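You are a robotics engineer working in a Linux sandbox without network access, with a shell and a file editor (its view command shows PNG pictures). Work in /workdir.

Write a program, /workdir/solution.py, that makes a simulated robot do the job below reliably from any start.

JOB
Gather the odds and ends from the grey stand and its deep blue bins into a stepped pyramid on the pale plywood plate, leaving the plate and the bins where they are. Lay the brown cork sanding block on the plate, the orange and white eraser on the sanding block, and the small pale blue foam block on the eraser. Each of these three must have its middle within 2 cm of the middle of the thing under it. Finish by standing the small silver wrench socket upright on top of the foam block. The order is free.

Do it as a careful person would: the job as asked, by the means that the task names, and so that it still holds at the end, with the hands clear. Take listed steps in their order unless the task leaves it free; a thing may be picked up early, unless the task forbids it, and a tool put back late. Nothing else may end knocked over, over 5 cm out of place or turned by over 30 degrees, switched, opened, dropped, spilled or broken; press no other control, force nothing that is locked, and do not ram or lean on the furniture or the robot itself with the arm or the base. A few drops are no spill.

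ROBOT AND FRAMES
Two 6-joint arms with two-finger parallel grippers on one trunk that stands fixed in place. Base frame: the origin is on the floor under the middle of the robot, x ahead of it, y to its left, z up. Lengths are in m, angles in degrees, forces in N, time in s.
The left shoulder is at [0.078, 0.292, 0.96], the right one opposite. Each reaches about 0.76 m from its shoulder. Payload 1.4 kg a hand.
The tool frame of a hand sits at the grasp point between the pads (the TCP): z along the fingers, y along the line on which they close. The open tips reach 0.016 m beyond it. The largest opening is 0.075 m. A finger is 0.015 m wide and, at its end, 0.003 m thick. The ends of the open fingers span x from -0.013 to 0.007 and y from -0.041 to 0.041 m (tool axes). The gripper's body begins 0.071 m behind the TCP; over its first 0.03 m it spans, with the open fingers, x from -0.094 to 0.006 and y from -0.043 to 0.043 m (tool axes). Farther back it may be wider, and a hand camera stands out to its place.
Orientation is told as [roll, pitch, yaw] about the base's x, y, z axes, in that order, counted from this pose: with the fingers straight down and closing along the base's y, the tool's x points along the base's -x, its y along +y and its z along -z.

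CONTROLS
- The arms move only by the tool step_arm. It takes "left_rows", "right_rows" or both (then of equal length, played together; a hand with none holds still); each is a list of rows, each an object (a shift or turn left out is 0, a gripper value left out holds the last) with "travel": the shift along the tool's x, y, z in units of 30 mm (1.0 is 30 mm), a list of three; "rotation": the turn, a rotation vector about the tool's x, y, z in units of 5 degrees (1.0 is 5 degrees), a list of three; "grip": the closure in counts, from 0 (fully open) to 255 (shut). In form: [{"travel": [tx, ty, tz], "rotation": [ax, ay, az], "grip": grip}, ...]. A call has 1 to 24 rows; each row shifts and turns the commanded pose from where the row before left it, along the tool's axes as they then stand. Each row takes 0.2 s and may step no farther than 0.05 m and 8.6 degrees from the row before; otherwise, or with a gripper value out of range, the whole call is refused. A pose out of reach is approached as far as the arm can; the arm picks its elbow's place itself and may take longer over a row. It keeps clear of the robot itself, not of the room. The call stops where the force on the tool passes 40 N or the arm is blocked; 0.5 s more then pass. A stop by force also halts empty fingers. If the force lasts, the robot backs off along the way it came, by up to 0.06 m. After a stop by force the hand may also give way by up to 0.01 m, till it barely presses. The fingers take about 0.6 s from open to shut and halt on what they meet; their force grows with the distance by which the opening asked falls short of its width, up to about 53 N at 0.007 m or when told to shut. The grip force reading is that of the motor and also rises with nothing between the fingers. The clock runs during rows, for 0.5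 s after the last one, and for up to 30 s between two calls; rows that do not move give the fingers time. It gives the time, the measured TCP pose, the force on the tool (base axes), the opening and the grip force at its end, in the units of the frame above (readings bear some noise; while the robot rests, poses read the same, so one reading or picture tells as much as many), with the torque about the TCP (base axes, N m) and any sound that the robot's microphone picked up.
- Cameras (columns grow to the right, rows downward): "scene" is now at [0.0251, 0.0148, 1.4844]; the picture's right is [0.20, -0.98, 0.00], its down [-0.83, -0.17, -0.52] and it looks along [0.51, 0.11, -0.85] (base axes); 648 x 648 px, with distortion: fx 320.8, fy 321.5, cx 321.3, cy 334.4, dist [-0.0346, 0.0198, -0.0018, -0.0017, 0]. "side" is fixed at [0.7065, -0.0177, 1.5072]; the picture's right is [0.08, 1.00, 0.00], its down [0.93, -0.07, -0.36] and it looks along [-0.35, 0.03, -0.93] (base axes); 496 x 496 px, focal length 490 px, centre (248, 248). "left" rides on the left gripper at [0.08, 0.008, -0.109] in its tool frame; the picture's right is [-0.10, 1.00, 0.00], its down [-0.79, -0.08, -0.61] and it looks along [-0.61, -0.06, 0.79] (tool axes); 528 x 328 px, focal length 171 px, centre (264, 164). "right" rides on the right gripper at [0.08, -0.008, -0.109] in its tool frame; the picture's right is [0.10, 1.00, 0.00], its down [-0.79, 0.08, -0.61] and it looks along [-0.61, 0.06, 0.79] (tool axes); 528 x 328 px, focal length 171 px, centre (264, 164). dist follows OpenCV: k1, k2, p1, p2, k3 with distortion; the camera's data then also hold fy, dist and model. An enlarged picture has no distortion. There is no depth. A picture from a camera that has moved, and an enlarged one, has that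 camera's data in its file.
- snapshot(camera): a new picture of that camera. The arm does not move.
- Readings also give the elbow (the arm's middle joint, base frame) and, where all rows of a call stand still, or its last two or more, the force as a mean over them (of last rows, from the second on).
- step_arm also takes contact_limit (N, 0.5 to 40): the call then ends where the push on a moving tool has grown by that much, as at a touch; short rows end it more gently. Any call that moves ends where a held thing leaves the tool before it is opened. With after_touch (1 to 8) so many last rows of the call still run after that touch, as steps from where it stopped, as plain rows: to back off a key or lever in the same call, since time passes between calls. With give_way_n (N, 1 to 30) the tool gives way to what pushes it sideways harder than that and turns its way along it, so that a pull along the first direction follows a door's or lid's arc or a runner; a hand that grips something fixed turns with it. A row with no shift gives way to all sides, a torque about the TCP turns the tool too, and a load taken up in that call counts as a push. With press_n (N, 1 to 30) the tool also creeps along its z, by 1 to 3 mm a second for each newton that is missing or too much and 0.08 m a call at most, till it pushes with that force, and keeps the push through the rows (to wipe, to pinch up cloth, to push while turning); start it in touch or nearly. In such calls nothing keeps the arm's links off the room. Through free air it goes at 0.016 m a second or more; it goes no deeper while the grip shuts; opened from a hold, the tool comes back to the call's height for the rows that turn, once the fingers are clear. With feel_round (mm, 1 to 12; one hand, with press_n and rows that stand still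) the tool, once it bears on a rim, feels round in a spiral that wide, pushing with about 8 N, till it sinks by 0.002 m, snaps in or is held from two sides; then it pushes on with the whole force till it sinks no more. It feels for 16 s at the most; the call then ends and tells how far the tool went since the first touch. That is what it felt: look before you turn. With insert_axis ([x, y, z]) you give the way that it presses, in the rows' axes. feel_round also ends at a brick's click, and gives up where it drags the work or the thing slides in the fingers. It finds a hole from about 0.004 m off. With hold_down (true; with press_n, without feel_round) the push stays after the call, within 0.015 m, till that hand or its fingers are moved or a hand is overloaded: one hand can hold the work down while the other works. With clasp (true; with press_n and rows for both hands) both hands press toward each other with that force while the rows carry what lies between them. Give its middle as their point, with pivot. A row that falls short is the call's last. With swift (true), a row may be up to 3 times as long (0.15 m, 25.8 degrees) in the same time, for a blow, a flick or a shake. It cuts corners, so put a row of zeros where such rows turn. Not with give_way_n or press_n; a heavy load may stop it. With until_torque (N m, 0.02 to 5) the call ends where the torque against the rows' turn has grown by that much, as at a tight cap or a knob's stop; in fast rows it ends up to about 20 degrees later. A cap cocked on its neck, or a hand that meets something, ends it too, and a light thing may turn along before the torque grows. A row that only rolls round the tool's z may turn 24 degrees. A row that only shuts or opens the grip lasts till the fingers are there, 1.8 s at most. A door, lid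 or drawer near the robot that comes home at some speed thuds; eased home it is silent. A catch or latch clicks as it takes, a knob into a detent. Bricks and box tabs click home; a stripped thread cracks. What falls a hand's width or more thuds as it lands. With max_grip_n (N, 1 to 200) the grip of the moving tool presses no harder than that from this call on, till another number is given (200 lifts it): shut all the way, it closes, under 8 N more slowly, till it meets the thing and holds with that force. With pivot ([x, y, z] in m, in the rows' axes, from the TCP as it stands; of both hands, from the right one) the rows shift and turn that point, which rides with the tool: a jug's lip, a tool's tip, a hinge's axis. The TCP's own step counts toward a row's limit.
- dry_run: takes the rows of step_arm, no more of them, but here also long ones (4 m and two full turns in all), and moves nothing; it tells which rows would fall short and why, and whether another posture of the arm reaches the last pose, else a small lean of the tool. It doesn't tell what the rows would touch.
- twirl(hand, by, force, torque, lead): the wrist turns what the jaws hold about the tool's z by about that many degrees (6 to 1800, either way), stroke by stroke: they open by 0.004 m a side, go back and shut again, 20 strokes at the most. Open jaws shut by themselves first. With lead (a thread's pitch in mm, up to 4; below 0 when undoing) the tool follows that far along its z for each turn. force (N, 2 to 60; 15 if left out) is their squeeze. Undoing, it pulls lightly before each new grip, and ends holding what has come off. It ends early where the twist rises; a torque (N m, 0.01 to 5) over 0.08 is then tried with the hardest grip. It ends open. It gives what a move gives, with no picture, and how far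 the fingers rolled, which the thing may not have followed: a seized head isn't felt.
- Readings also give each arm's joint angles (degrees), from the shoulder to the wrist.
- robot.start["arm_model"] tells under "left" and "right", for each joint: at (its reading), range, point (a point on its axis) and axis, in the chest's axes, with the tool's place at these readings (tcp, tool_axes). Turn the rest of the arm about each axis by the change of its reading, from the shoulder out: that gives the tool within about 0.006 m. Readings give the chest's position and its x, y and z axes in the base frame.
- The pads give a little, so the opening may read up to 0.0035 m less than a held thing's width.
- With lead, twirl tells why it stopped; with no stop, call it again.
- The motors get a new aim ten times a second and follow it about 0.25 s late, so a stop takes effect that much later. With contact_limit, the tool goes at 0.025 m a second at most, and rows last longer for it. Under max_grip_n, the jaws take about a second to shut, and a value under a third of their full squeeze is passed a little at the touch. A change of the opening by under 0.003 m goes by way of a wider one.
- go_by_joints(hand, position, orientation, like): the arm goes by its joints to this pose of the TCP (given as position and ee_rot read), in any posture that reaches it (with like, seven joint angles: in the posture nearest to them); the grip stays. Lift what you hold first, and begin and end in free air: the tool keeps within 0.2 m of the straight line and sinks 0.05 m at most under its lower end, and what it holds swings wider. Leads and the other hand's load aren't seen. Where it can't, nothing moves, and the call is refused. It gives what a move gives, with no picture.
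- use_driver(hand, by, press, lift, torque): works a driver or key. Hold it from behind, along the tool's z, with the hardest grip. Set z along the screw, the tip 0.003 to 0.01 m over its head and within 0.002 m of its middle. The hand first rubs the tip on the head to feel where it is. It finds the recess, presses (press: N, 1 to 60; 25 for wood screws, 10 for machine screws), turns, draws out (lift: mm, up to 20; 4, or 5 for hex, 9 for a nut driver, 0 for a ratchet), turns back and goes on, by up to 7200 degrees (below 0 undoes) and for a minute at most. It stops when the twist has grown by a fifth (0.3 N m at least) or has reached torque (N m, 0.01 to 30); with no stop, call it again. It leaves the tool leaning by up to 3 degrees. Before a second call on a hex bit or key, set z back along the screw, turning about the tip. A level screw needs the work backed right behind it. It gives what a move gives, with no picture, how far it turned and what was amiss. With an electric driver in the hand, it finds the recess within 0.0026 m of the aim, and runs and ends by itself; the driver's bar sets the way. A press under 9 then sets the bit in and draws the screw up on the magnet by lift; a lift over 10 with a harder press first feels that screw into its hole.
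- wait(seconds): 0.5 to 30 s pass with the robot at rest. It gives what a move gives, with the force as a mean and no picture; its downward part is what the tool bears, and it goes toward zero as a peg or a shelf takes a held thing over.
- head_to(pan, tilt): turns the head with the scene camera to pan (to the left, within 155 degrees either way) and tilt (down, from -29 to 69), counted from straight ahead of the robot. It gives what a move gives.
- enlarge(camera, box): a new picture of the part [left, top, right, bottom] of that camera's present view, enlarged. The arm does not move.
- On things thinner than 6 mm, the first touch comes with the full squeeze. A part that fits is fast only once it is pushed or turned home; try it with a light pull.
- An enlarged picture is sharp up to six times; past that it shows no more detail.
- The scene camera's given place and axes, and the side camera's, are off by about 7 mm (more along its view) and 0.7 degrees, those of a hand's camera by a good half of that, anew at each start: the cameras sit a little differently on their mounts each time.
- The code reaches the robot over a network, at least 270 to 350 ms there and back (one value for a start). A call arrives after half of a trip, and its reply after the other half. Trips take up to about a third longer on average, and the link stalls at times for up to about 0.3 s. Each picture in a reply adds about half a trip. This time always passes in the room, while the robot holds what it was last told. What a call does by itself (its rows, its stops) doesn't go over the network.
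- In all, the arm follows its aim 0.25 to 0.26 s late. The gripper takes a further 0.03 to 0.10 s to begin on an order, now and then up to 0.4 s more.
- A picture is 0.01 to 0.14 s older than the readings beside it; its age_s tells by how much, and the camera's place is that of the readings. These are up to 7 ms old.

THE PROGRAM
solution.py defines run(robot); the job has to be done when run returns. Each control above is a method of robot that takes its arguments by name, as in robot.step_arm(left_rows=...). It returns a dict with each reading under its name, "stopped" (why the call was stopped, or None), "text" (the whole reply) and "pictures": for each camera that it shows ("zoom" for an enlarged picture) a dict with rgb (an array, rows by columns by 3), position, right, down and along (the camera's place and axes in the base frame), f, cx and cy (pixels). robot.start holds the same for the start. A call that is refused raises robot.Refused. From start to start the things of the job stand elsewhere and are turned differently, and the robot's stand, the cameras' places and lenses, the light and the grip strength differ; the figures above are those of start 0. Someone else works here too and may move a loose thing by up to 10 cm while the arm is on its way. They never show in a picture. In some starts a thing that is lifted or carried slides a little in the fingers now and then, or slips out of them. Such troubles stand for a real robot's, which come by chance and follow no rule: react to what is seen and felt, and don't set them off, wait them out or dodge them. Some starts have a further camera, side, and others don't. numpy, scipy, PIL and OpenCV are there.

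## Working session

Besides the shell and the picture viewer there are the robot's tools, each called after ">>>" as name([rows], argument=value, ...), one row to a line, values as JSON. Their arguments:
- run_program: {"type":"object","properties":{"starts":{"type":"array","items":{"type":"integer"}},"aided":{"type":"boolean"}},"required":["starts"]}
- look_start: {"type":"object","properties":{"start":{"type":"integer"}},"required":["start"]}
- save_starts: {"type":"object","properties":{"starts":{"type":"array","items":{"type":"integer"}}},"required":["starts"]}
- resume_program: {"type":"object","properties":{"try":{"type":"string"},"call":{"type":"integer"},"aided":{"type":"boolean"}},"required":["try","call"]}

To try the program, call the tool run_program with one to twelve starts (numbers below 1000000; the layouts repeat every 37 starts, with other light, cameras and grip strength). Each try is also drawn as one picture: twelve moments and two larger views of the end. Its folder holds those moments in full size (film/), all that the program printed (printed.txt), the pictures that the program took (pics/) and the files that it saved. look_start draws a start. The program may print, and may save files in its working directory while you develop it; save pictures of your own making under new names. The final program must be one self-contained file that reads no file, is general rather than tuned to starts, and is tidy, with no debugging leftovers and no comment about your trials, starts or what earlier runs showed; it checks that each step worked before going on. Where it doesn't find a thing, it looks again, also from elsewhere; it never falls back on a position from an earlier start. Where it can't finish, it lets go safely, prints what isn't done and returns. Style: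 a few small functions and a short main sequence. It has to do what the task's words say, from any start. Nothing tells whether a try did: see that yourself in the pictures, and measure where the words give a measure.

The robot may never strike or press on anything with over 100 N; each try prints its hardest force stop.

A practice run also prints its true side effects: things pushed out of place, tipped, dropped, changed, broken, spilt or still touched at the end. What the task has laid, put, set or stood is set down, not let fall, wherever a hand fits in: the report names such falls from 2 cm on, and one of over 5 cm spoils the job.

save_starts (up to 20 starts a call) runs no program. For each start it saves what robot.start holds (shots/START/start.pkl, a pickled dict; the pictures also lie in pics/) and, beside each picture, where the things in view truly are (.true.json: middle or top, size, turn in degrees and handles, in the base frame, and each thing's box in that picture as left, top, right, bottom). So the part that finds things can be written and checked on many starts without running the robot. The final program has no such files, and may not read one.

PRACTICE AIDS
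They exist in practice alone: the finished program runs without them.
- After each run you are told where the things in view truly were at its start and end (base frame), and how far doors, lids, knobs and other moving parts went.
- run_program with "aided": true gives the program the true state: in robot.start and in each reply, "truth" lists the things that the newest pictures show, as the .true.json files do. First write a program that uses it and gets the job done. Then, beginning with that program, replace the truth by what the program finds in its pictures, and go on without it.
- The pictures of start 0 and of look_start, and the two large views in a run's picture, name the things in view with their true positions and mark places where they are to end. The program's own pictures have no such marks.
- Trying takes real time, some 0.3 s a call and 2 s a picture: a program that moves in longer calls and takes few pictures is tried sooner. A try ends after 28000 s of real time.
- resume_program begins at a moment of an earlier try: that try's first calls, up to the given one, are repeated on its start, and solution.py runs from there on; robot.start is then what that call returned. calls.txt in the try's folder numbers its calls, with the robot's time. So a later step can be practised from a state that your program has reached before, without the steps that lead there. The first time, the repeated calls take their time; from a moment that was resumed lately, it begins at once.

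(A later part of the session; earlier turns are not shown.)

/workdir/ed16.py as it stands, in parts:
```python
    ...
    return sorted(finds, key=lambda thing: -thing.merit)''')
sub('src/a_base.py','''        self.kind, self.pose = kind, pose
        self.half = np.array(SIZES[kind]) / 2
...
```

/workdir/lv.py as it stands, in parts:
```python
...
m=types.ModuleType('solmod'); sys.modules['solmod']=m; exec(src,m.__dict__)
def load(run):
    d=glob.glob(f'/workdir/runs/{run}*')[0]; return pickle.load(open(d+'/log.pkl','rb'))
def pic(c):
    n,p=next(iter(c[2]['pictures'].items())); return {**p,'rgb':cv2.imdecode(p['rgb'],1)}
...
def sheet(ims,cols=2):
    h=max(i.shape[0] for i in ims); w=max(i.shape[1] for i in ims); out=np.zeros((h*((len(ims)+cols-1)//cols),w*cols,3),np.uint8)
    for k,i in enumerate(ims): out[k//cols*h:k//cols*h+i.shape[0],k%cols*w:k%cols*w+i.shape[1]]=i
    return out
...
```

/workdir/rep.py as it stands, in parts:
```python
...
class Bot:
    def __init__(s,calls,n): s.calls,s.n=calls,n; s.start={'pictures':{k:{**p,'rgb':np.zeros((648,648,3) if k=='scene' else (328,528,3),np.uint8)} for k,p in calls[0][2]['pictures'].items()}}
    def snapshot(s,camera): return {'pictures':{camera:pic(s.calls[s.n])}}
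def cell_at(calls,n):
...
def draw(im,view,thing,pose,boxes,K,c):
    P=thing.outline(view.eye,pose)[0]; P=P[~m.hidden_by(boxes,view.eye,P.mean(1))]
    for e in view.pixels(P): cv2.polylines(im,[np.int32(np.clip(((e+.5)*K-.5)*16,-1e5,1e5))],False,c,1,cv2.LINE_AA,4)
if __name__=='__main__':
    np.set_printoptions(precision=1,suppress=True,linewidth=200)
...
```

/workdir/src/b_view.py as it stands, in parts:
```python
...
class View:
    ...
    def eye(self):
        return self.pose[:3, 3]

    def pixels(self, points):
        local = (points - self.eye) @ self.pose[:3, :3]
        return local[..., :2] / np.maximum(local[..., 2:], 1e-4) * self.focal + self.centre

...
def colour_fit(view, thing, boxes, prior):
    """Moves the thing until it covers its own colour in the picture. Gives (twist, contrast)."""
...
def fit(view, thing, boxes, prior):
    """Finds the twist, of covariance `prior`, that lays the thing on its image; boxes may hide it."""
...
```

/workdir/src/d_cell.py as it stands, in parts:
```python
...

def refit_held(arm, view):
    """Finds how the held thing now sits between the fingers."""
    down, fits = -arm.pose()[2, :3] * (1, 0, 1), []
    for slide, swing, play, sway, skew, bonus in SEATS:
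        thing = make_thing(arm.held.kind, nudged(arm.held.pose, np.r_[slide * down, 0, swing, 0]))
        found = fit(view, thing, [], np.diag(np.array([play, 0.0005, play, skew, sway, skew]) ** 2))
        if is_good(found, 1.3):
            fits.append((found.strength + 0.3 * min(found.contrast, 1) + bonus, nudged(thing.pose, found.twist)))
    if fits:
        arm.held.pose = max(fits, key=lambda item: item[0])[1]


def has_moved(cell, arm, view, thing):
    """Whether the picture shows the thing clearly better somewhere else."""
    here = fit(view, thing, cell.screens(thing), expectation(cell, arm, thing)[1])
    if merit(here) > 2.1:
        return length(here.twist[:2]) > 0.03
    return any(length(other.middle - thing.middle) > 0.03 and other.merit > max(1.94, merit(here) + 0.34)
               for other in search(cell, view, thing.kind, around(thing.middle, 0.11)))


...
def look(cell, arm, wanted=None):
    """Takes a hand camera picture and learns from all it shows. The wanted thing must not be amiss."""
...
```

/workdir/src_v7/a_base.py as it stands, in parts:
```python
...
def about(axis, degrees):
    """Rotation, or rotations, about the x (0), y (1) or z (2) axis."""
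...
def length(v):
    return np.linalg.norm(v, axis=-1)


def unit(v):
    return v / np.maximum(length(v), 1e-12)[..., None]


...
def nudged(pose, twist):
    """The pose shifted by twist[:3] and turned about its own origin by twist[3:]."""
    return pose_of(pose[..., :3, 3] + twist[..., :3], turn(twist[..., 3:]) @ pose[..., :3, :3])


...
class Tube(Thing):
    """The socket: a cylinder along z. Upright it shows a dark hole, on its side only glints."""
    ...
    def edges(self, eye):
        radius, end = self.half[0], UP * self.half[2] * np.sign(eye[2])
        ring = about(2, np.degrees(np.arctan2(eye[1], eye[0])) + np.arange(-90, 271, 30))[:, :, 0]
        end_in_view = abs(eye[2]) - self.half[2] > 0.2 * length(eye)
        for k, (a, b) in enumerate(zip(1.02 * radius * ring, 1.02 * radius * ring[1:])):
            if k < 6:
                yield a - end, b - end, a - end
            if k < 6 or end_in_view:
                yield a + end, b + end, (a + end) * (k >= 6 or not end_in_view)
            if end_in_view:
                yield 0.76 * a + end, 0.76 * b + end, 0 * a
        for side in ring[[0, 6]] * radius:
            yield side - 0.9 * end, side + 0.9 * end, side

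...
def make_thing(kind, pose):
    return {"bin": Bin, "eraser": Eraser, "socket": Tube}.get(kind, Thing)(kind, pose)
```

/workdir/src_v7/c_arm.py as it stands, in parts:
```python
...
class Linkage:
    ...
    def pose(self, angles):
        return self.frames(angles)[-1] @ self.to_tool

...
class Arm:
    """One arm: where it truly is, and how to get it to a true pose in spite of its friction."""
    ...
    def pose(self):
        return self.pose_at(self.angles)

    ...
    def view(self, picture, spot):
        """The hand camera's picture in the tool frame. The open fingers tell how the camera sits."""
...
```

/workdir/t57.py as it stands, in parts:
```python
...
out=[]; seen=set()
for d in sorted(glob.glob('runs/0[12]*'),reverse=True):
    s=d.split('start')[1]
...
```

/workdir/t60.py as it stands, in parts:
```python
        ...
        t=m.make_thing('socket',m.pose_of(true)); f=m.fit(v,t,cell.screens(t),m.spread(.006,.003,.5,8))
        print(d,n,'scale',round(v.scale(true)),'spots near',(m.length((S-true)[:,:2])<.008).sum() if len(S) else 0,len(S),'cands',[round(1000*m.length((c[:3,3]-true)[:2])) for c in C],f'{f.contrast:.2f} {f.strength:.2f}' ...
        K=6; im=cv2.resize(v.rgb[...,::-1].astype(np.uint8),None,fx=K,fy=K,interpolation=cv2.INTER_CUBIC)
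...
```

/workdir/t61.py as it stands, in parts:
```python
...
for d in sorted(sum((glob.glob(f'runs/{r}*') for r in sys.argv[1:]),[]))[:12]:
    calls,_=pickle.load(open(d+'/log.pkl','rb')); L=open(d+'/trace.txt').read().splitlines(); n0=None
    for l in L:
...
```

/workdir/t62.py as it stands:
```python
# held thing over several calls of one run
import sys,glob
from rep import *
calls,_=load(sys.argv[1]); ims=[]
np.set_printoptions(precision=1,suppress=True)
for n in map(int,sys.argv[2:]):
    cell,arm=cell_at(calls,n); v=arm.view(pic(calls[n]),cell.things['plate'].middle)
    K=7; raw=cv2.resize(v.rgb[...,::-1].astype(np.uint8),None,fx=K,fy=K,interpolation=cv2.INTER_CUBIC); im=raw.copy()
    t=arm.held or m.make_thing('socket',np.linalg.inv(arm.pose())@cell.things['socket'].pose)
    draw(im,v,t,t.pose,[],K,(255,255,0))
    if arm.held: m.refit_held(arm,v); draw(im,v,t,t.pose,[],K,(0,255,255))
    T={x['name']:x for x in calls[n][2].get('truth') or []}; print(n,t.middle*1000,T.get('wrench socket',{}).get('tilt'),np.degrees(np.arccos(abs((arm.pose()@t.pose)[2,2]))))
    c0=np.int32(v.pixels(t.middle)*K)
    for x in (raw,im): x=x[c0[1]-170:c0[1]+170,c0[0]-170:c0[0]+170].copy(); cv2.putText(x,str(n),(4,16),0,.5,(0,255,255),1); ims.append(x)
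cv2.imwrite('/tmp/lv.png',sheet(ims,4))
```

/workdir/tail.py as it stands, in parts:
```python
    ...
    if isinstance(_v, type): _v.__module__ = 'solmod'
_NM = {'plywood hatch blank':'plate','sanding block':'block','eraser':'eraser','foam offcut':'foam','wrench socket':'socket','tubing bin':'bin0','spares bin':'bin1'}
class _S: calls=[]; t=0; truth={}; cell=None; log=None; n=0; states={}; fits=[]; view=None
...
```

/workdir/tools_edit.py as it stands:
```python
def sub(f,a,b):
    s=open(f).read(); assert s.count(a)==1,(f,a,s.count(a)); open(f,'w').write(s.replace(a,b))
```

View /tmp/lv.png

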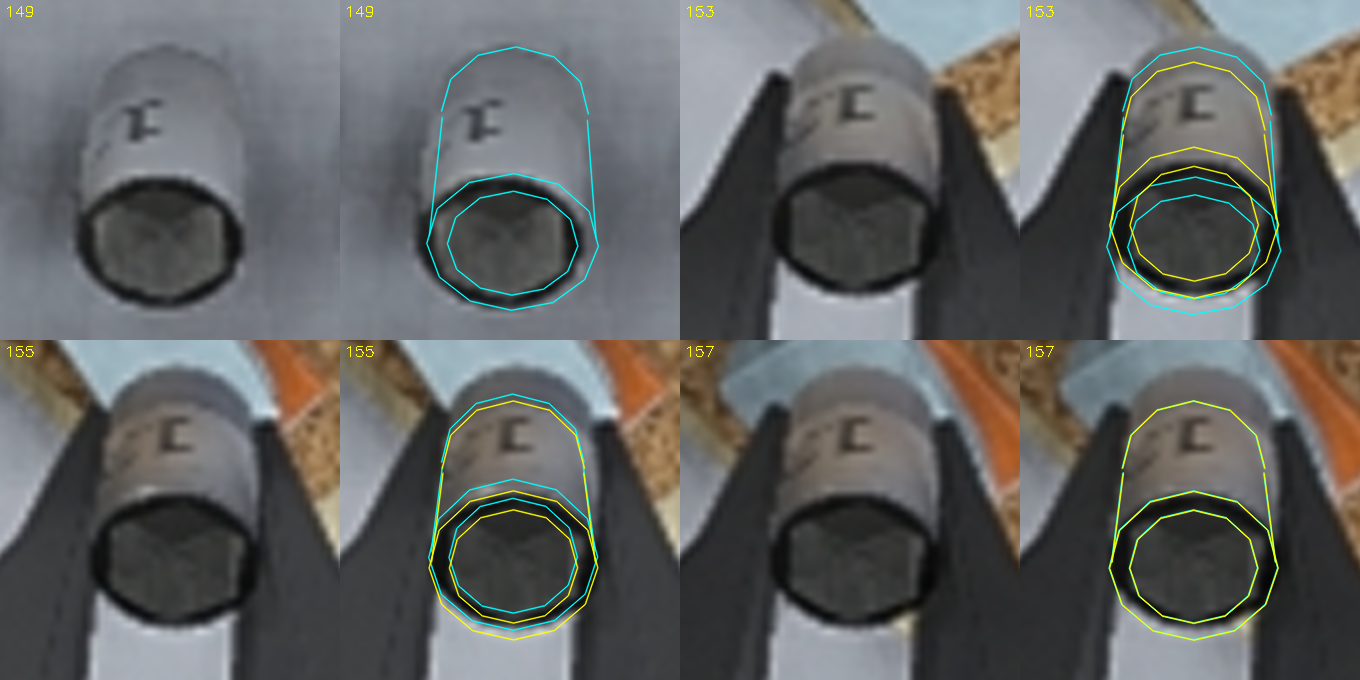

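```bash
cd /workdir && cat > t63.py <<'E'
# data: sequences of held-socket looks with the truth in the tool frame
import sys,glob
from rep import *
NM={'plate':'plywood hatch blank','block':'sanding block','eraser':'eraser','foam':'foam offcut','socket':'wrench socket'}
def tr(calls,n,k):
    for t in calls[n][2].get('truth') or []:
        if t['name']==NM[k]: return t
out=[]
for d in sorted(glob.glob('runs/0[12]*'),reverse=True)[:130]:
    try:
        calls,_=pickle.load(open(d+'/log.pkl','rb')); seq=[]; pre=[]
        for n,c in enumerate(calls):
            if c[0]!='snapshot' or c[1]['camera'] not in('left','right'): continue
            cell,arm=cell_at(calls,n)
            if not(arm.held and arm.held.kind=='socket'):
                if seq: break
                continue
            s,f=tr(calls,n,'socket'),tr(calls,n,'foam')
            if not(s and f and 'foam' in cell.things) or arm.opening<.012: break
            h=arm.held.pose.copy(); v=arm.view(pic(c),cell.things['plate'].middle); v.rgb=None
            import copy; v=copy.copy(v)
            try: m.look(cell,arm)
            except m.Trouble: break
            true=np.linalg.inv(arm.pose())@np.r_[np.subtract(s['centre'],f['centre'])+cell.things['foam'].middle,1]
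            seq.append((n,pic(c) and c[2]['pictures'][arm.hand],arm.mount,arm.opening,arm.white,arm.pose(),h,true[:3],s.get('tilt',0)))
        if len(seq)>=2 and seq[0][-1]<25: out.append((d[5:],seq))
    except Exception as e: print(d,repr(e)[:80])
pickle.dump(out,open('/tmp/heldsock.pkl','wb')); print(len(out))
E
timeout 570 python t63.py
```

```text
runs/024_start72 FileNotFoundError(2, 'No such file or directory')
runs/024_start41 FileNotFoundError(2, 'No such file or directory')
runs/023_start72 FileNotFoundError(2, 'No such file or directory')
runs/016_start0 FileNotFoundError(2, 'No such file or directory')
runs/015_start22 FileNotFoundError(2, 'No such file or directory')
74
```

```bash
cd /workdir && cat > t64.py <<'E'
import sys,glob,types
from rep import *
np.set_printoptions(precision=1,suppress=True,linewidth=220,floatmode='fixed',sign=' ')
D=pickle.load(open('/tmp/heldsock.pkl','rb'))
def mkview(p,mount,opening,white,pose):
    a=m.Arm.__new__(m.Arm); a.mount,a.opening,a.white,a.mount_known=mount,opening,white,True; a.pose=lambda:pose
    return a,a.view({**p,'rgb':cv2.imdecode(p['rgb'],1)},np.array([.45,-.05,.6]))
V=[[mkview(*s[1:6]) for s in seq[:3]] for d,seq in D]
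def make(top,hole,bot,side,step=None,ch=0.0):
    def edges(self,eye):
        end=m.UP*self.half[2]*np.sign(eye[2])
        ring=m.about(2,np.degrees(np.arctan2(eye[1],eye[0]))+np.arange(-90,271,30))[:,:,0]/1000
        end_in_view=abs(eye[2])-self.half[2]>0.2*m.length(eye)
        for k,(a,b) in enumerate(zip(ring,ring[1:])):
            if k<6: yield bot*a-end,bot*b-end,a*9-end
            if k<6 or end_in_view: yield top*a+end,top*b+end,(a*9+end)*(k>=6 or not end_in_view)
            if end_in_view: yield hole*a+end,hole*b+end,0*a
            if step and 1<=k<5: yield side*a+step*end,side*b+step*end,0*a
        for s in ring[[0,6]]*side: yield s-(0.9 if not ch else ch)*end,s+0.9*end,s
    return edges
def test(name,edges=None,show=False):
    if edges: m.Tube.edges=edges
    R=[]
    for (d,seq),vs in zip(D,V):
        held=m.make_thing('socket',seq[0][6].copy())
        for s,(a,v) in zip(seq,vs):
            a.held=held; m.refit_held(a,v)
        P=s[5]; e=P[:3,:3]@(s[7]-held.middle); f=m.unit(P[:3,0]*(1,1,0))
        st=m.fit(v,held,[],np.diag(np.array([.0015,.0005,.0015,.015,.04,.015])**2)).strength
        R.append((e@f*1000,e[2]*1000,np.degrees(np.arccos(abs((P@held.pose)[2,2])))-s[8],st*100))
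        if show and (abs(R[-1][0])>4 or abs(R[-1][1])>4 or abs(R[-1][2])>5): print('  ',d,[x[0] for x in seq[:3]],np.array(R[-1]),[x[8] for x in seq[:3]])
    R=np.array(R); med=np.median(R,0); print(name,'median',med,'mad',np.mean(np.abs(R-med),0),'bad',(np.abs(R[:,:2]-med[:2]).max(1)>3).sum(),(np.abs(R[:,2])>5).sum(),flush=True)
if __name__=='__main__':
    if sys.argv[1]=='now': test('now',show=True)
    else:
        for a in sys.argv[1:]: test(a,make(*eval(a)))
E
(timeout 560 python t64.py now 8.7,7.0,8.7,9.25 > /tmp/a0.txt 2>&1 &) ; time timeout 560 python t64.py 8.7,7.0,8.7,9.25 8.4,7.0,8.4,9.25 8.7,7.0,8.2,9.25 8.7,7.0,8.7,9.25,-.36 ; cat /tmp/a0.txt
```

```text
8.7,7.0,8.7,9.25 median [ 1.2  0.7 -0.1 66.1] mad [ 1.3  1.4  1.0  3.4] bad 9 2
8.4,7.0,8.4,9.25 median [  0.6   0.1   0.0  66.7] mad [ 1.3  1.6  0.9  3.2] bad 10 1
8.7,7.0,8.2,9.25 median [  0.9   0.5   0.5  64.9] mad [ 1.5  1.6  1.3  3.7] bad 12 3
8.7,7.0,8.7,9.25,-.36 median [ 1.5  1.0 -0.2 59.7] mad [ 1.0  1.2  0.8  3.2] bad 5 0
   027_start60 [153, 155, 157] [ 8.2 10.1 -7.4 60.9] [1, 9, 8]
   026_start55 [96, 98, 100] [-1.0 -5.3 -1.9 58.6] [7, 1, 2]
   026_start50 [100, 103] [ 4.0  3.4 -1.9 63.2] [1, 2]
   025_start81 [93, 96] [-1.8 -4.3 -3.4 61.6] [2, 4]
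   025_start61 [97, 101] [ 4.2  1.3 -1.4 63.6] [0, 2]
   022_start47 [108, 110] [  4.2   2.2   1.3  70.3] [1, 1]
   022_start40 [114, 116] [ 4.3  3.7 -1.5 62.7] [0, 2]
   017_start28 [100, 104] [  4.6   2.5   0.9  63.4] [0, 1]
   014_start24 [155, 158] [  4.3   1.9   0.6  66.1] [1, 1]
   014_start17 [93, 96] [ 4.4  2.2 -0.1 65.2] [1, 2]
   012_start8 [81, 85] [  5.3   2.8   0.2  66.9] [1, 2]
   012_start7 [130, 132, 135] [ 6.9  3.4 -0.6 57.7] [1, 1, 1]
   010_start3 [90, 93] [  5.2   4.9   1.0  63.2] [1, 1]
now median [ 2.8  1.9 -0.5 63.8] mad [ 1.0  1.3  0.8  4.1] bad 6 1
real	1m27.751s
user	1m25.976s
sys	0m1.268s
```

```bash
cd /workdir && (timeout 560 python t64.py 8.4,7.0,8.4,9.25,-.36 8.4,7.0,8.7,9.25,-.36 8.4,6.7,8.5,9.25,-.36 8.4,7.3,8.5,9.25,-.36 8.2,7.0,8.7,9.25,-.36 8.4,7.0,9.0,9.25,-.36 8.4,7.0,9.0,9.25 > /tmp/a0.txt 2>&1 &) ; timeout 560 python t64.py 8.4,7.0,8.7,9.25,-.28 8.4,7.0,8.7,9.25,-.44 8.4,7.0,8.7,9.0,-.36 8.4,7.0,8.7,9.5,-.36 8.4,7.0,8.7,9.25,-.36,.4 8.4,7.0,8.7,9.25 8.4,7.0,8.7,9.25,-.52; sleep 3; cat /tmp/a0.txt
```

```text
8.4,7.0,8.7,9.25,-.28 median [ 1.2  0.5 -0.2 61.1] mad [ 1.3  1.4  1.3  3.5] bad 11 2
8.4,7.0,8.7,9.25,-.44 median [ 1.3  0.7 -0.3 60.0] mad [ 1.1  1.3  0.8  3.2] bad 7 0
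8.4,7.0,8.7,9.0,-.36 median [ 1.3  0.6 -0.3 60.5] mad [ 1.3  1.4  1.3  3.1] bad 8 2
8.4,7.0,8.7,9.5,-.36 median [ 1.2  0.6 -0.3 61.0] mad [ 1.2  1.3  0.8  3.2] bad 7 0
8.4,7.0,8.7,9.25,-.36,.4 median [ 1.1  0.4 -0.3 60.7] mad [ 1.1  1.4  0.8  3.0] bad 7 0
8.4,7.0,8.7,9.25 median [ 1.1  0.5 -0.1 66.8] mad [ 1.3  1.5  1.2  3.0] bad 9 3
8.4,7.0,8.7,9.25,-.52 median [ 1.5  0.8 -0.0 58.7] mad [ 1.5  1.5  1.4  3.5] bad 11 3
8.4,7.0,8.4,9.25,-.36 median [ 1.1  0.4 -0.0 60.9] mad [ 1.5  1.5  1.4  3.0] bad 10 2
8.4,7.0,8.7,9.25,-.36 median [ 1.1  0.4 -0.3 60.7] mad [ 1.2  1.4  0.8  2.9] bad 7 0
8.4,6.7,8.5,9.25,-.36 median [  1.3   0.6   0.1  58.0] mad [ 1.3  1.4  1.5  4.0] bad 11 4
8.4,7.3,8.5,9.25,-.36 median [  1.2   0.6   0.0  61.9] mad [ 1.1  1.4  0.9  3.2] bad 9 1
8.2,7.0,8.7,9.25,-.36 median [ 1.1  0.3 -0.1 60.9] mad [ 1.1  1.3  0.8  3.3] bad 6 0
8.4,7.0,9.0,9.25,-.36 median [ 1.6  0.7 -0.1 60.3] mad [ 1.3  1.4  1.2  3.2] bad 8 2
8.4,7.0,9.0,9.25 median [ 1.5  0.6 -0.1 67.2] mad [ 1.3  1.4  1.1  2.8] bad 9 2
```

```bash
cd /workdir && sed -i "s/held=m.make_thing('socket',seq\[0\]\[6\].copy())/held=m.make_thing('socket',seq[0][6].copy()); held.pose[:3,3]+=(.0017,0,-.0013)/; s/test(a,make(\*eval(a)))/test(a,make(*eval(a)),True)/" t64.py && (timeout 560 python t64.py 8.4,7.1,8.7,9.25,-.36 8.7,7.1,8.7,9.25,-.36 > /tmp/a0.txt 2>&1 &) ; timeout 560 python t64.py 8.4,7.1,8.7,9.25 8.7,7.1,8.7,9.25; sleep 3; cat /tmp/a0.txt
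```

```text
   026_start55 [96, 98, 100] [-2.8 -7.8 -1.5 68.2] [7, 1, 2]
   025_start81 [93, 96] [ -5.4 -10.3  -3.7  61.1] [2, 4]
   022_start39 [126, 130] [-2.3 -4.5  0.4 62.5] [2, 0]
   012_start7 [130, 132, 135] [  4.7   1.4   0.5  58.8] [1, 1, 1]
8.4,7.1,8.7,9.25 median [ 0.3 -0.6 -0.1 68.1] mad [ 1.0  1.3  0.7  2.9] bad 6 0
   026_start55 [96, 98, 100] [ -3.7 -10.1  -1.8  68.2] [7, 1, 2]
   025_start81 [93, 96] [ -5.4 -10.2  -3.5  61.1] [2, 4]
   012_start7 [130, 132, 135] [ 4.9  1.2 -0.8 55.4] [1, 1, 1]
8.7,7.1,8.7,9.25 median [ 0.6 -0.2 -0.3 67.9] mad [ 0.9  1.2  0.7  3.3] bad 5 0
   026_start55 [96, 98, 100] [ -4.0 -10.4  -1.5  62.1] [7, 1, 2]
   025_start81 [93, 96] [ -6.0 -11.1  -3.6  53.9] [2, 4]
   012_start7 [130, 132, 135] [  4.3   1.0   0.4  51.4] [1, 1, 1]
8.4,7.1,8.7,9.25,-.36 median [ 0.5 -0.4 -0.0 62.1] mad [ 1.0  1.2  0.8  3.0] bad 5 0
   026_start55 [96, 98, 100] [ -3.8 -10.2  -1.9  58.9] [7, 1, 2]
   025_start81 [93, 96] [ -7.5 -13.8  -3.4  53.8] [2, 4]
   012_start7 [130, 132, 135] [  4.3   0.8   0.2  54.5] [1, 1, 1]
8.7,7.1,8.7,9.25,-.36 median [ 0.8 -0.2 -0.4 60.9] mad [ 1.0  1.2  0.7  3.1] bad 4 0
```

```bash
cd /workdir && python - <<'E'
from tools_edit import sub
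sub('src/a_base.py','''zip(1.02 * radius * ring, 1.02 * radius * ring[1:])''','''zip(0.93 * radius * ring, 0.93 * radius * ring[1:])''')
sub('src/a_base.py','''yield 0.76 * a + end, 0.76 * b + end, 0 * a''','''yield 0.82 * a + end, 0.82 * b + end, 0 * a''')
E
python t62.py 026_start55 92 96 98 100; grep -n "look" runs/026_start55/trace.txt | tail -7 | cut -c1-150
```

```text
105:[ 86 170.6]   look r z0.684 jump [-3.5  0.5 -1.8]  soc:0.80/0.45/2 bin:0.86/0.67/1
109:[ 89 174.7]   look r z0.654 jump [0.3 0.8 0.7]  soc:0.64/0.57/1 bin:0.92/0.67/1
111:[ 91 177.2]   look r z0.626 jump [ 1.3 -0.5 -0.9]  soc:0.50/0.63/2 bin:0.92/0.70/0
117:[ 96 187.1]   look r z0.746 jump [1.3 3.5 3.5] held [4.9 8.8] -9.3 soc:0.00/0.00/0 soc:0.85/0.44/13 soc:1.03/0.60/13 soc:0.92/0.59/24 soc:0.88/0.4
119:[ 98 189.6]   look r z0.757 jump [-1.3 -2.3  1. ] held [0.2 0.4] -0.1 soc:0.92/0.54/0 soc:0.87/0.57/2 soc:0.97/0.62/5 soc:0.91/0.61/1 soc:0.85/0.4
121:[100 192.1]   look r z0.720 jump [ 0.5  0.4 -0.6] held [-0.   0.4] -0.1 soc:1.01/0.53/0 soc:1.00/0.56/2 soc:0.92/0.59/6 soc:0.93/0.57/2 soc:0.88/0
126:[105 199.6]   look r z0.763 jump [1.2 0.1 1.6]  soc:1.01/0.50/1 foa:0.92/0.69/0 era:0.00/0.00/0 blo:1.00/0.68/1 pla:0.99/0.70/0 bin:0.78/0.68/2Traceback (most recent call last):
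  File "/workdir/t62.py", line 7, in <module>
    cell,arm=cell_at(calls,n); v=arm.view(pic(calls[n]),cell.things['plate'].middle)
             ~~~~~~~^^^^^^^^^
  File "/workdir/rep.py", line 8, in cell_at
    cell=state(calls[n]); cell.robot=Bot(calls,n); cell.head.robot=cell.robot
  File "/workdir/lv.py", line 11, in state
    def state(c): return U(io.BytesIO(c[3])).load()
                         ~~~~~~~~~~~~~~~~~~~~~~~~^^
EOFError: Ran out of input
```

View /tmp/lv.png

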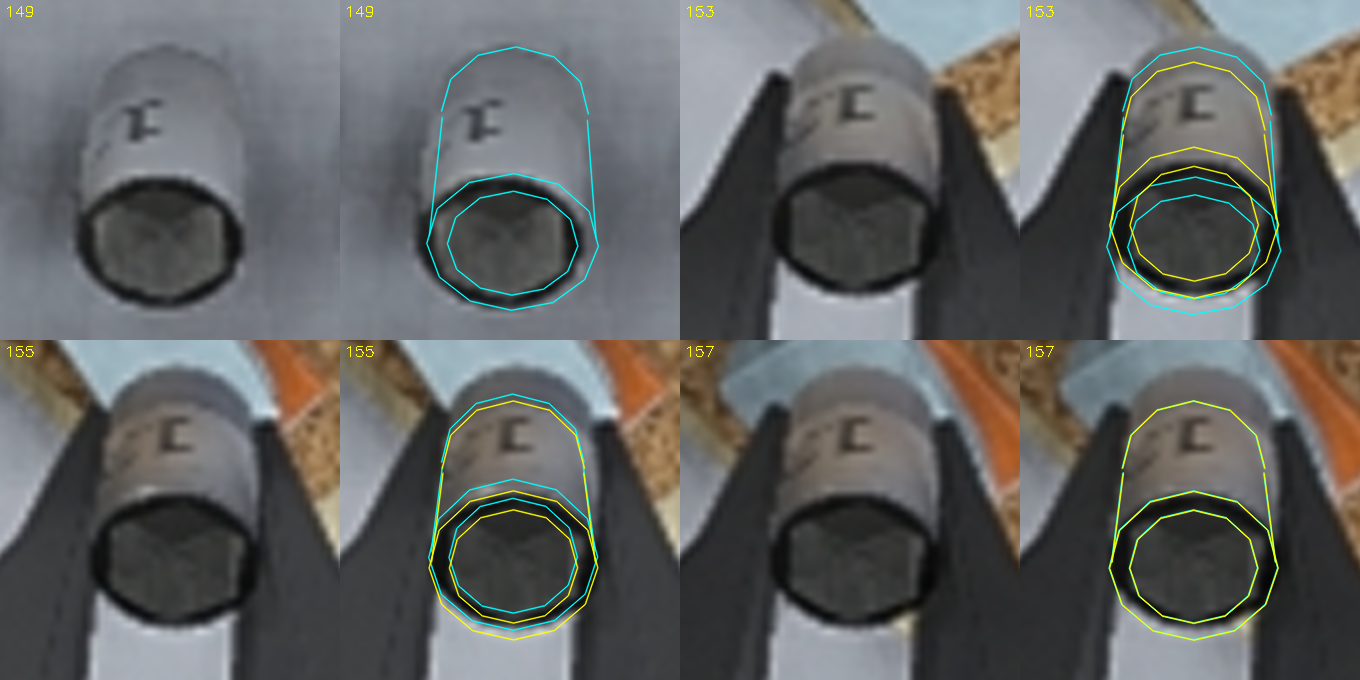

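```bash
cd /workdir && python t62.py 026_start55 91 96 98 100; cp /tmp/lv.png /tmp/lv2.png;  grep "look" runs/025_start81/trace.txt | awk -F'[][ ]+' '$2>=85 && $2<=100' | cut -c1-150
```

```text
91 [ 0.  -0.9 12.5] 0 0.15574734149936148
96 [ 0.4 -0.4 21. ] 7 8.836080285280412
98 [ 0.6 -0.4 21.5] 1 0.12124083324380351
100 [ 0.6 -0.5 22.2] 2 0.16002154360824342
[ 85 206.8]   look r z0.683 jump [ 0.1  0.  -0.5]  soc:0.83/0.53/0 foa:0.98/0.62/0 blo:0.93/0.60/0 pla:0.96/0.57/0 bin:0.84/0.57/0
[ 87 209.0]   look r z0.653 jump [ 0.4  1.4 -0.3]  soc:0.63/0.50/1 foa:0.97/0.62/0 blo:0.96/0.63/0 pla:0.97/0.58/0 bin:0.83/0.57/0
[ 89 211.3]   look r z0.625 jump [ 0.5  0.  -0.2]  soc:0.50/0.54/0 foa:0.99/0.63/0 blo:0.96/0.61/0 pla:0.99/0.61/0 bin:0.84/0.56/0
[ 93 218.3]   look r z0.743 jump [-1.5  1.2 -0. ] held [5.6 9.1] -1.5 soc:1.00/0.44/35 soc:1.01/0.59/10 soc:1.03/0.48/19 soc:0.98/0.48/17 soc:0.91/0.4
[ 96 221.9]   look r z0.721 jump [-0.2 -0.9  0.3] held [-2.2  5. ] 0.7 soc:1.00/0.38/0 soc:0.96/0.45/0 soc:1.01/0.38/6 soc:0.97/0.52/3 soc:0.93/0.43/1
```

View /tmp/lv.png

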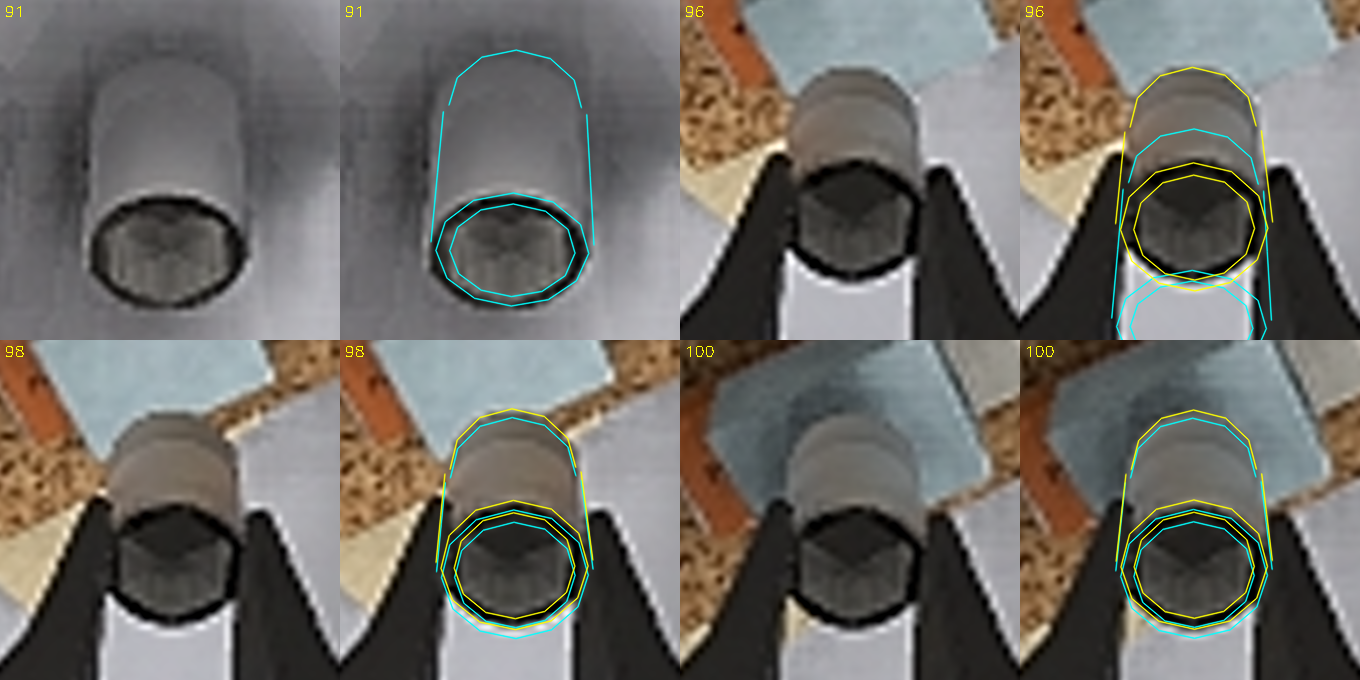

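```bash
cd /workdir && cat t31.py | head -50; cat > t65.py <<'E'
import sys; A=sys.argv[1:]; sys.argv=['x','none']
from t64 import *
for a in A:
    slide,bonus,play=eval(a)
    base=[(0.0, 0.0, 0.0015, 0.04, 0.015, 0.13),(0.0, 0.0, 0.0035, 0.03, 0.015, 0.03),*[(0.006, swing, 0.0015, 0.04, 0.015, 0.0) for swing in (-0.16, 0.0, 0.16)],(0.003, 0.0, 0.006, 0.15, 0.12, -0.1)]
    m.SEATS=base+([(slide, swing, play, 0.04, 0.015, bonus) for swing in (-0.16, 0.0, 0.16)] if slide else [])
    test(a,None,True)
E
(timeout 560 python t65.py 0,0,0 .013,0,.002 > /tmp/a0.txt 2>&1 &) ; timeout 560 python t65.py .015,0,.002 .015,-.03,.002; sleep 3; cat /tmp/a0.txt
```

```text
import sys,pickle
from lv import *
np.set_printoptions(precision=1,suppress=True,linewidth=200)
out=pickle.load(open('/tmp/held.pkl','rb'))
def mk(starts,bonus,wc,sd=.0015):
  def hyp(arm, view):
    down=np.r_[-arm.pose()[2,:3]*(1,0,1),0,0,0]; P=arm.held.pose; best=(0,P)
    prior = np.diag(np.array([sd, 0.0005, sd, .015, 25*sd, .015]) ** 2)
    for k,(dz,r) in enumerate([(0,0)]+starts):
        arm.held.pose=m.nudged(P,dz*down+np.r_[0,0,0,0,np.radians(r),0]); f=m.fit(view,arm.held,[],prior)
        sc=f.strength+wc*min(f.contrast,1)+bonus*(k==0)
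        if m.is_good(f,1.3) and sc>best[0]: best=(sc,m.nudged(arm.held.pose,f.twist))
    arm.held.pose=best[1]
  return hyp
A=[(.006,-9),(.006,0),(.006,9)]
V={'new':m.refit_held}
for kind in sys.argv[1:]:
  res={v:[] for v in V}; same={v:[] for v in V}; rng=np.random.default_rng(1)
  for d,n,k,arm,p,spot,tr in [o for o in out if o[2]==kind][:60]:
    p={**p,'rgb':cv2.imdecode(p['rgb'],1)}; v=arm.view(p,spot); P=arm.held.pose.copy(); arm.held=m.make_thing(k,P.copy())
    m.refit_held(arm,v); Q=arm.held.pose.copy(); up=np.r_[arm.pose()[2,:3]*(1,0,1),0,0,0]; s=rng.choice([-1,1])*rng.uniform(.07,.2); noise=np.r_[rng.normal()*.001,0,rng.normal()*.001,0,0,0]; dz=rng.uniform(.004,.008)
    for name,fn in V.items():
        for R,t in ((same,noise),(res,noise+dz*up+np.r_[0,0,0,0,s,0])):
            arm.held.pose=m.nudged(Q,t); fn(arm,v); e=m.twist_between(Q,arm.held.pose); w=arm.pose()[:3,:3]@e[:3]
            R[name].append([m.length(w[:2])*1000,abs(w[2])*1000,abs(np.degrees(e[4]))])
  for name in V:
    print(kind,f'{name:8}',*[f"{lab} med{np.median(R[name],0)} p90{np.percentile(R[name],90,0)} max{np.max(R[name],0)}" for lab,R in (('| still',same),('| slid',res))])
   026_start55 [96, 98, 100] [-2.3 -5.8 -1.5 65.6] [7, 1, 2]
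   025_start81 [93, 96] [ -5.5 -10.2  -3.3  61.3] [2, 4]
   022_start39 [126, 130] [ 2.7 -0.7 10.4 68.2] [2, 0]
   012_start7 [130, 132, 135] [ 4.6  1.4 -0.1 59.0] [1, 1, 1]
.015,0,.002 median [ 0.4 -0.4 -0.2 67.3] mad [ 0.9  1.1  0.8  2.7] bad 3 1
   026_start55 [96, 98, 100] [-2.3 -5.8 -1.5 65.6] [7, 1, 2]
   025_start81 [93, 96] [ -5.5 -10.2  -3.3  61.3] [2, 4]
   022_start39 [126, 130] [ 2.7 -0.7 10.4 68.2] [2, 0]
   012_start7 [130, 132, 135] [ 4.6  1.4 -0.1 59.0] [1, 1, 1]
.015,-.03,.002 median [ 0.4 -0.4 -0.2 67.3] mad [ 0.9  1.1  0.8  2.7] bad 3 1
   026_start55 [96, 98, 100] [-2.3 -5.8 -1.5 65.6] [7, 1, 2]
   025_start81 [93, 96] [ -5.5 -10.2  -3.3  61.3] [2, 4]
   022_start39 [126, 130] [ 2.7 -0.7 10.4 68.2] [2, 0]
   012_start7 [130, 132, 135] [ 4.6  1.4 -0.1 59.0] [1, 1, 1]
0,0,0 median [ 0.4 -0.4 -0.2 67.3] mad [ 0.9  1.1  0.8  2.7] bad 3 1
   026_start55 [96, 98, 100] [-2.3 -5.8 -1.5 65.6] [7, 1, 2]
   025_start81 [93, 96] [ -5.5 -10.2  -3.3  61.3] [2, 4]
   022_start39 [126, 130] [ 2.7 -0.7 10.4 68.2] [2, 0]
   012_start7 [130, 132, 135] [ 4.6  1.4 -0.1 59.0] [1, 1, 1]
.013,0,.002 median [ 0.4 -0.4 -0.2 67.3] mad [ 0.9  1.1  0.8  2.7] bad 3 1
```

```bash
cd /workdir && cat > t66.py <<'E'
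import sys; sys.argv=['x','none']
from t64 import *
ims=[]
for (d,seq),vs in zip(D,V):
    if d in ('026_start55','025_start81','022_start39','012_start7'):
        for s,(a,v) in list(zip(seq,vs))[:2]:
            P=s[5]; t=m.make_thing('socket',s[6].copy()); t.pose[:3,3]=s[7]*(1,0,1); print(d,s[0],'logged',s[6][:3,3]*1000,'true',s[7]*1000,'tilt',s[8])
            best=None
            for sw in (-.16,0,.16):
                u=m.make_thing('socket',m.nudged(t.pose,np.r_[0,0,0,0,sw,0])); f=m.fit(v,u,[],np.diag(np.array([.0015,.0005,.0015,.015,.04,.015])**2)); print('   ',sw,f'{f.contrast:.2f} {f.strength:.2f}',f.twist[:3]*1000)
                if best is None or f.strength>best[0]: best=f.strength,m.nudged(u.pose,f.twist)
            K=7; im=cv2.resize(cv2.imdecode(s[1]['rgb'],1)[...,::-1].copy(),None,fx=K,fy=K,interpolation=cv2.INTER_CUBIC); draw(im,v,t,best[1],[],K,(0,255,255))
            c0=np.int32(v.pixels(t.middle)*K); x=im[c0[1]-170:c0[1]+170,c0[0]-170:c0[0]+170].copy(); cv2.putText(x,d[4:]+' '+str(s[0]),(4,16),0,.5,(0,255,255),1); ims.append(x)
cv2.imwrite('/tmp/lv.png',sheet(ims,4))
E
python t66.py
```

```text
026_start55 96 logged [-5.3 -0.0 12.2] true [-2.7 -0.3 27.1] tilt 7
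    -0.16 0.88 0.69 [ 0.3 -0.2 -0.2]
    0 0.86 0.67 [ 0.0 -0.1  0.0]
    0.16 0.79 0.37 [ 2.9 -0.5  2.0]
026_start55 98 logged [-0.4 -0.3 21.0] true [-1.7  0.1 26.5] tilt 1
    -0.16 0.98 0.62 [-1.8  0.2 -1.2]
    0 0.90 0.69 [-0.1 -0.2 -0.4]
    0.16 0.87 0.66 [-0.4 -0.1 -0.2]
025_start81 93 logged [-4.1  0.0 11.5] true [-2.7 -0.2 30.0] tilt 2
    -0.16 1.00 0.65 [-0.1  0.2 -1.4]
    0 0.96 0.67 [-0.2  0.2 -0.8]
    0.16 0.89 0.57 [-0.5 -0.0  0.0]
025_start81 96 logged [ 1.5 -0.3 20.6] true [-2.5 -0.5 29.7] tilt 4
    -0.16 0.99 0.46 [-2.7 -0.1 -1.3]
    0 0.95 0.62 [ 0.1  0.3 -1.0]
    0.16 0.91 0.50 [ 0.0  0.0 -0.3]
022_start39 126 logged [-2.3 -0.0 10.4] true [-1.1 -0.3 14.9] tilt 2
    -0.16 0.87 0.70 [-2.4 -0.2 -1.4]
    0 0.69 0.61 [-0.0  0.0 -0.4]
    0.16 0.65 0.64 [-0.9 -0.3 -0.1]
022_start39 130 logged [-0.5 -0.2 11.8] true [-0.9 -0.2 14.1] tilt 0
    -0.16 0.89 0.68 [-2.1 -0.2 -1.3]
    0 0.73 0.60 [ 0.4  0.1 -0.3]
    0.16 0.68 0.33 [ 2.2 -0.1  1.1]
012_start7 130 logged [-3.3 -0.0 14.7] true [  6.0   7.8  12.2] tilt 1
    -0.16 0.77 0.47 [-4.9 -0.2 -3.1]
    0 0.58 0.64 [-3.6  0.1 -2.4]
    0.16 0.63 0.54 [-1.9 -0.1 -1.6]
012_start7 132 logged [-2.0  0.1 15.0] true [  3.2   7.2  12.1] tilt 1
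    -0.16 0.86 0.60 [-3.0  0.1 -1.7]
    0 0.71 0.49 [-1.4  0.0 -1.2]
    0.16 0.65 0.46 [ 0.6 -0.1 -0.7]
```

View /tmp/lv.png

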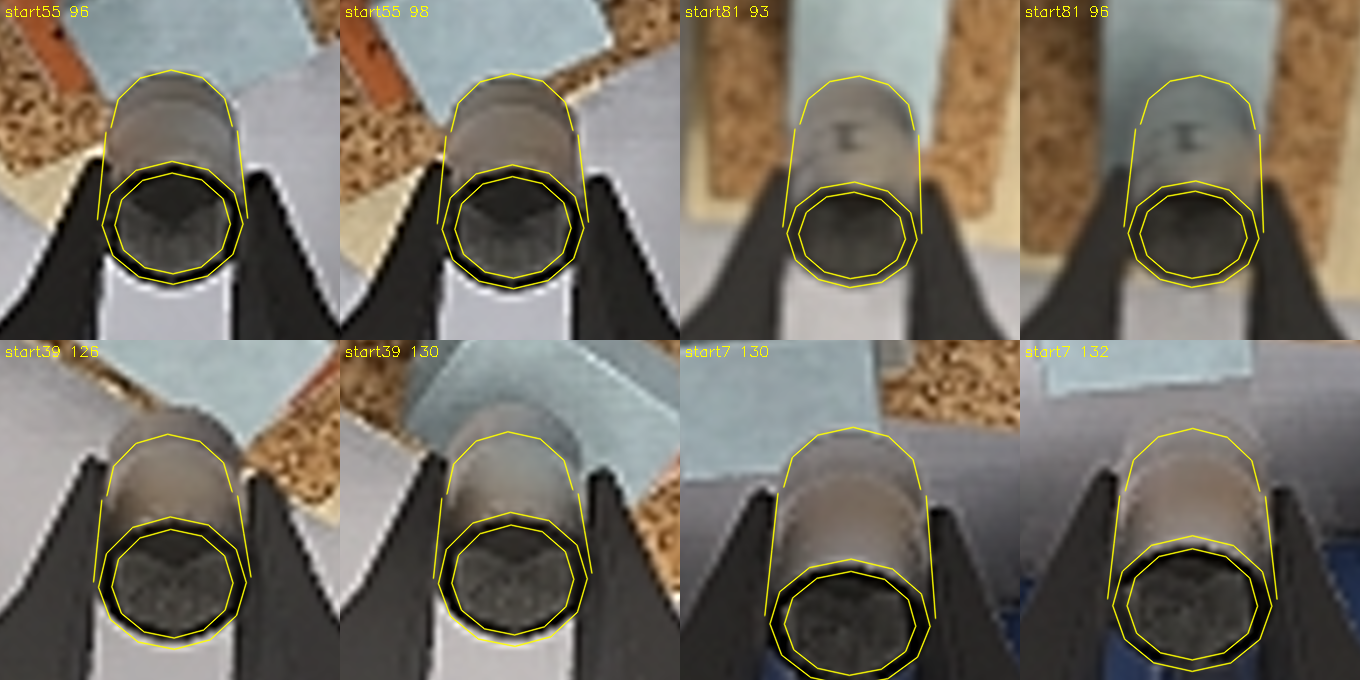

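```bash
cd /workdir && cat > t65.py <<'E'
import sys,inspect; A=sys.argv[1:]; sys.argv=['x','none']
from t64 import *
code=src[src.index('def refit_held'):src.index('def has_moved')]
for a in A:
    slide,bonus,play,cap,step=eval(a)
    base=[(0.0, 0.0, 0.0015, 0.04, 0.015, 0.13),(0.0, 0.0, 0.0035, 0.03, 0.015, 0.03),*[(0.006, swing, 0.0015, 0.04, 0.015, 0.0) for swing in (-0.16, 0.0, 0.16)],(0.003, 0.0, 0.006, 0.15, 0.12, -0.1)]
    m.SEATS=base+([(slide, 0, play, 0.08, 0.015, bonus)] if slide else [])
    exec(code.replace('min(found.contrast, 1)',f'min(found.contrast, {cap})'),m.__dict__)
    test(a,make(8.6,7.05,8.6,9.25,step),True)
E
(timeout 560 python t65.py .016,0,.002,.7,0 .016,0,.002,.7,-.36 .016,0,.002,.5,-.36  > /tmp/a0.txt 2>&1 &) ; timeout 560 python t65.py .016,0,.002,.85,0 .016,0,.002,.85,-.36 .016,0,.002,.5,0; sleep 3; cat /tmp/a0.txt
```

```text
   026_start55 [96, 98, 100] [ -4.0 -10.5  -1.8  68.4] [7, 1, 2]
   025_start81 [93, 96] [ -5.7 -10.9  -3.7  61.7] [2, 4]
   022_start39 [126, 130] [-2.3 -4.1  0.4 59.6] [2, 0]
   012_start7 [130, 132, 135] [ 4.6  1.4 -0.1 59.0] [1, 1, 1]
.016,0,.002,.85,0 median [ 0.3 -0.5 -0.2 67.6] mad [ 0.9  1.3  0.7  3.0] bad 4 0
   026_start55 [96, 98, 100] [ -4.0 -10.4  -2.0  60.8] [7, 1, 2]
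   025_start81 [93, 96] [ -6.3 -11.4  -3.4  53.9] [2, 4]
   012_start7 [130, 132, 135] [ 4.6  1.0 -0.5 48.0] [1, 1, 1]
.016,0,.002,.85,-.36 median [ 0.7 -0.2 -0.3 61.6] mad [ 1.0  1.2  0.7  3.0] bad 4 0
   026_start55 [96, 98, 100] [ -4.0 -10.5  -1.8  68.4] [7, 1, 2]
   025_start81 [93, 96] [ -5.7 -10.9  -3.7  61.7] [2, 4]
   022_start39 [126, 130] [-2.3 -4.1  0.4 59.6] [2, 0]
   012_start7 [130, 132, 135] [ 4.6  1.4 -0.1 59.0] [1, 1, 1]
.016,0,.002,.5,0 median [ 0.3 -0.5 -0.2 67.6] mad [ 0.9  1.3  0.7  3.0] bad 4 0
   026_start55 [96, 98, 100] [ -4.0 -10.5  -1.8  68.4] [7, 1, 2]
   025_start81 [93, 96] [ -5.7 -10.9  -3.7  61.7] [2, 4]
   022_start39 [126, 130] [-2.3 -4.1  0.4 59.6] [2, 0]
   012_start7 [130, 132, 135] [ 4.6  1.4 -0.1 59.0] [1, 1, 1]
.016,0,.002,.7,0 median [ 0.3 -0.5 -0.2 67.6] mad [ 0.9  1.3  0.7  3.0] bad 4 0
   026_start55 [96, 98, 100] [ -4.0 -10.4  -2.0  60.8] [7, 1, 2]
   025_start81 [93, 96] [ -6.3 -11.4  -3.4  53.9] [2, 4]
   012_start7 [130, 132, 135] [ 4.6  1.0 -0.5 48.0] [1, 1, 1]
.016,0,.002,.7,-.36 median [ 0.7 -0.2 -0.3 61.6] mad [ 1.0  1.2  0.7  3.0] bad 4 0
   026_start55 [96, 98, 100] [ -4.0 -10.4  -2.0  60.8] [7, 1, 2]
   025_start81 [93, 96] [ -6.3 -11.4  -3.4  53.9] [2, 4]
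   012_start7 [130, 132, 135] [ 4.6  1.0 -0.5 48.0] [1, 1, 1]
.016,0,.002,.5,-.36 median [ 0.7 -0.2 -0.3 61.6] mad [ 1.0  1.2  0.7  3.0] bad 4 0
```

```bash
cd /workdir && cat > t67.py <<'E'
import sys; sys.argv=['x','none']
from t64 import *
for (d,seq),vs in zip(D,V):
    if d in ('026_start55','025_start81'):
        s,(a,v)=seq[0],vs[0]; P=s[6].copy(); P[:3,3]+=(.0017,0,-.0013); down=-s[5][2,:3]*(1,0,1); print(d,'init',P[:3,3]*1000,'true',s[7]*1000,'down',down)
        for slide, swing, play, sway, skew, bonus in m.SEATS+[(.012,0,.002,.08,.015,0),(.016,0,.002,.08,.015,0),(.02,0,.002,.08,.015,0)]:
            t=m.make_thing('socket',m.nudged(P,np.r_[slide*down,0,swing,0])); pr=np.diag(np.array([play, 0.0005, play, skew, sway, skew]) ** 2)
            f=m.fit(v,t,[],pr); c=m.colour_fit(v,t,[],pr); print('  ',slide,swing,f'{f.contrast:.2f} {f.strength:.2f}',(t.middle+c[0][:3])*1000,(t.middle+f.twist[:3])*1000,np.degrees(swing+f.twist[4]).round())
E
python t67.py
```

```text
026_start55 init [-3.6  0.0 10.9] true [-2.7 -0.3 27.1] down [ 0.1 -0.0  1.0]
   0.0 0.0 0.90 0.59 [ 3.6 -1.4 19.1] [ 3.2 -0.5 16.4] -7.0
   0.0 0.0 0.91 0.65 [ 3.4 -2.0 19.1] [ 1.2 -0.3 20.8] -4.0
   0.006 -0.16 1.05 0.68 [ 1.2 -0.8 18.4] [ 1.4 -0.3 19.8] -10.0
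   0.006 0.0 0.97 0.71 [  3.1   0.1  18.0] [ 1.0 -0.4 20.2] -6.0
   0.006 0.16 0.90 0.35 [ 4.1 -0.9 23.0] [ 2.7 -0.0 20.9] 5.0
   0.003 0.0 1.00 0.57 [19.0  2.8 -1.9] [  2.3   0.3  18.6] -11.0
   0.012 0 0.96 0.48 [  6.6   4.3  20.8] [-0.8  0.3 24.8] -7.0
   0.016 0 0.82 0.64 [  2.3   3.3  30.7] [-2.6 -0.1 27.4] -6.0
   0.02 0 0.83 0.64 [  1.3   3.4  32.8] [-3.9 -0.1 29.7] -5.0
025_start81 init [-2.4  0.0 10.2] true [-2.7 -0.2 30.0] down [-0.0  0.0  1.0]
   0.0 0.0 1.01 0.54 [  5.2   0.4  15.7] [ 4.8 -0.3 15.6] -3.0
   0.0 0.0 1.01 0.67 [  7.3   0.6  13.9] [ 3.0 -0.1 19.3] -1.0
   0.006 -0.16 1.03 0.65 [ 0.9 -0.1 19.1] [ 2.7 -0.1 19.0] -5.0
   0.006 0.0 1.01 0.68 [ 2.7 -0.1 19.2] [ 2.4 -0.0 19.8] -1.0
   0.006 0.16 0.94 0.55 [  4.0   0.3  20.0] [ 2.4 -0.1 20.4] 2.0
   0.003 0.0 1.03 0.65 [  5.5   0.9  14.1] [ 1.9 -0.0 21.2] -1.0
   0.012 0 1.02 0.67 [-1.2  0.0 23.2] [  0.2   0.0  23.9] -0.0
   0.016 0 1.02 0.63 [-1.7  0.5 23.9] [-1.2  0.2 26.4] 0.0
   0.02 0 1.00 0.62 [-2.9  0.3 26.6] [-2.8  0.1 29.2] 2.0
```

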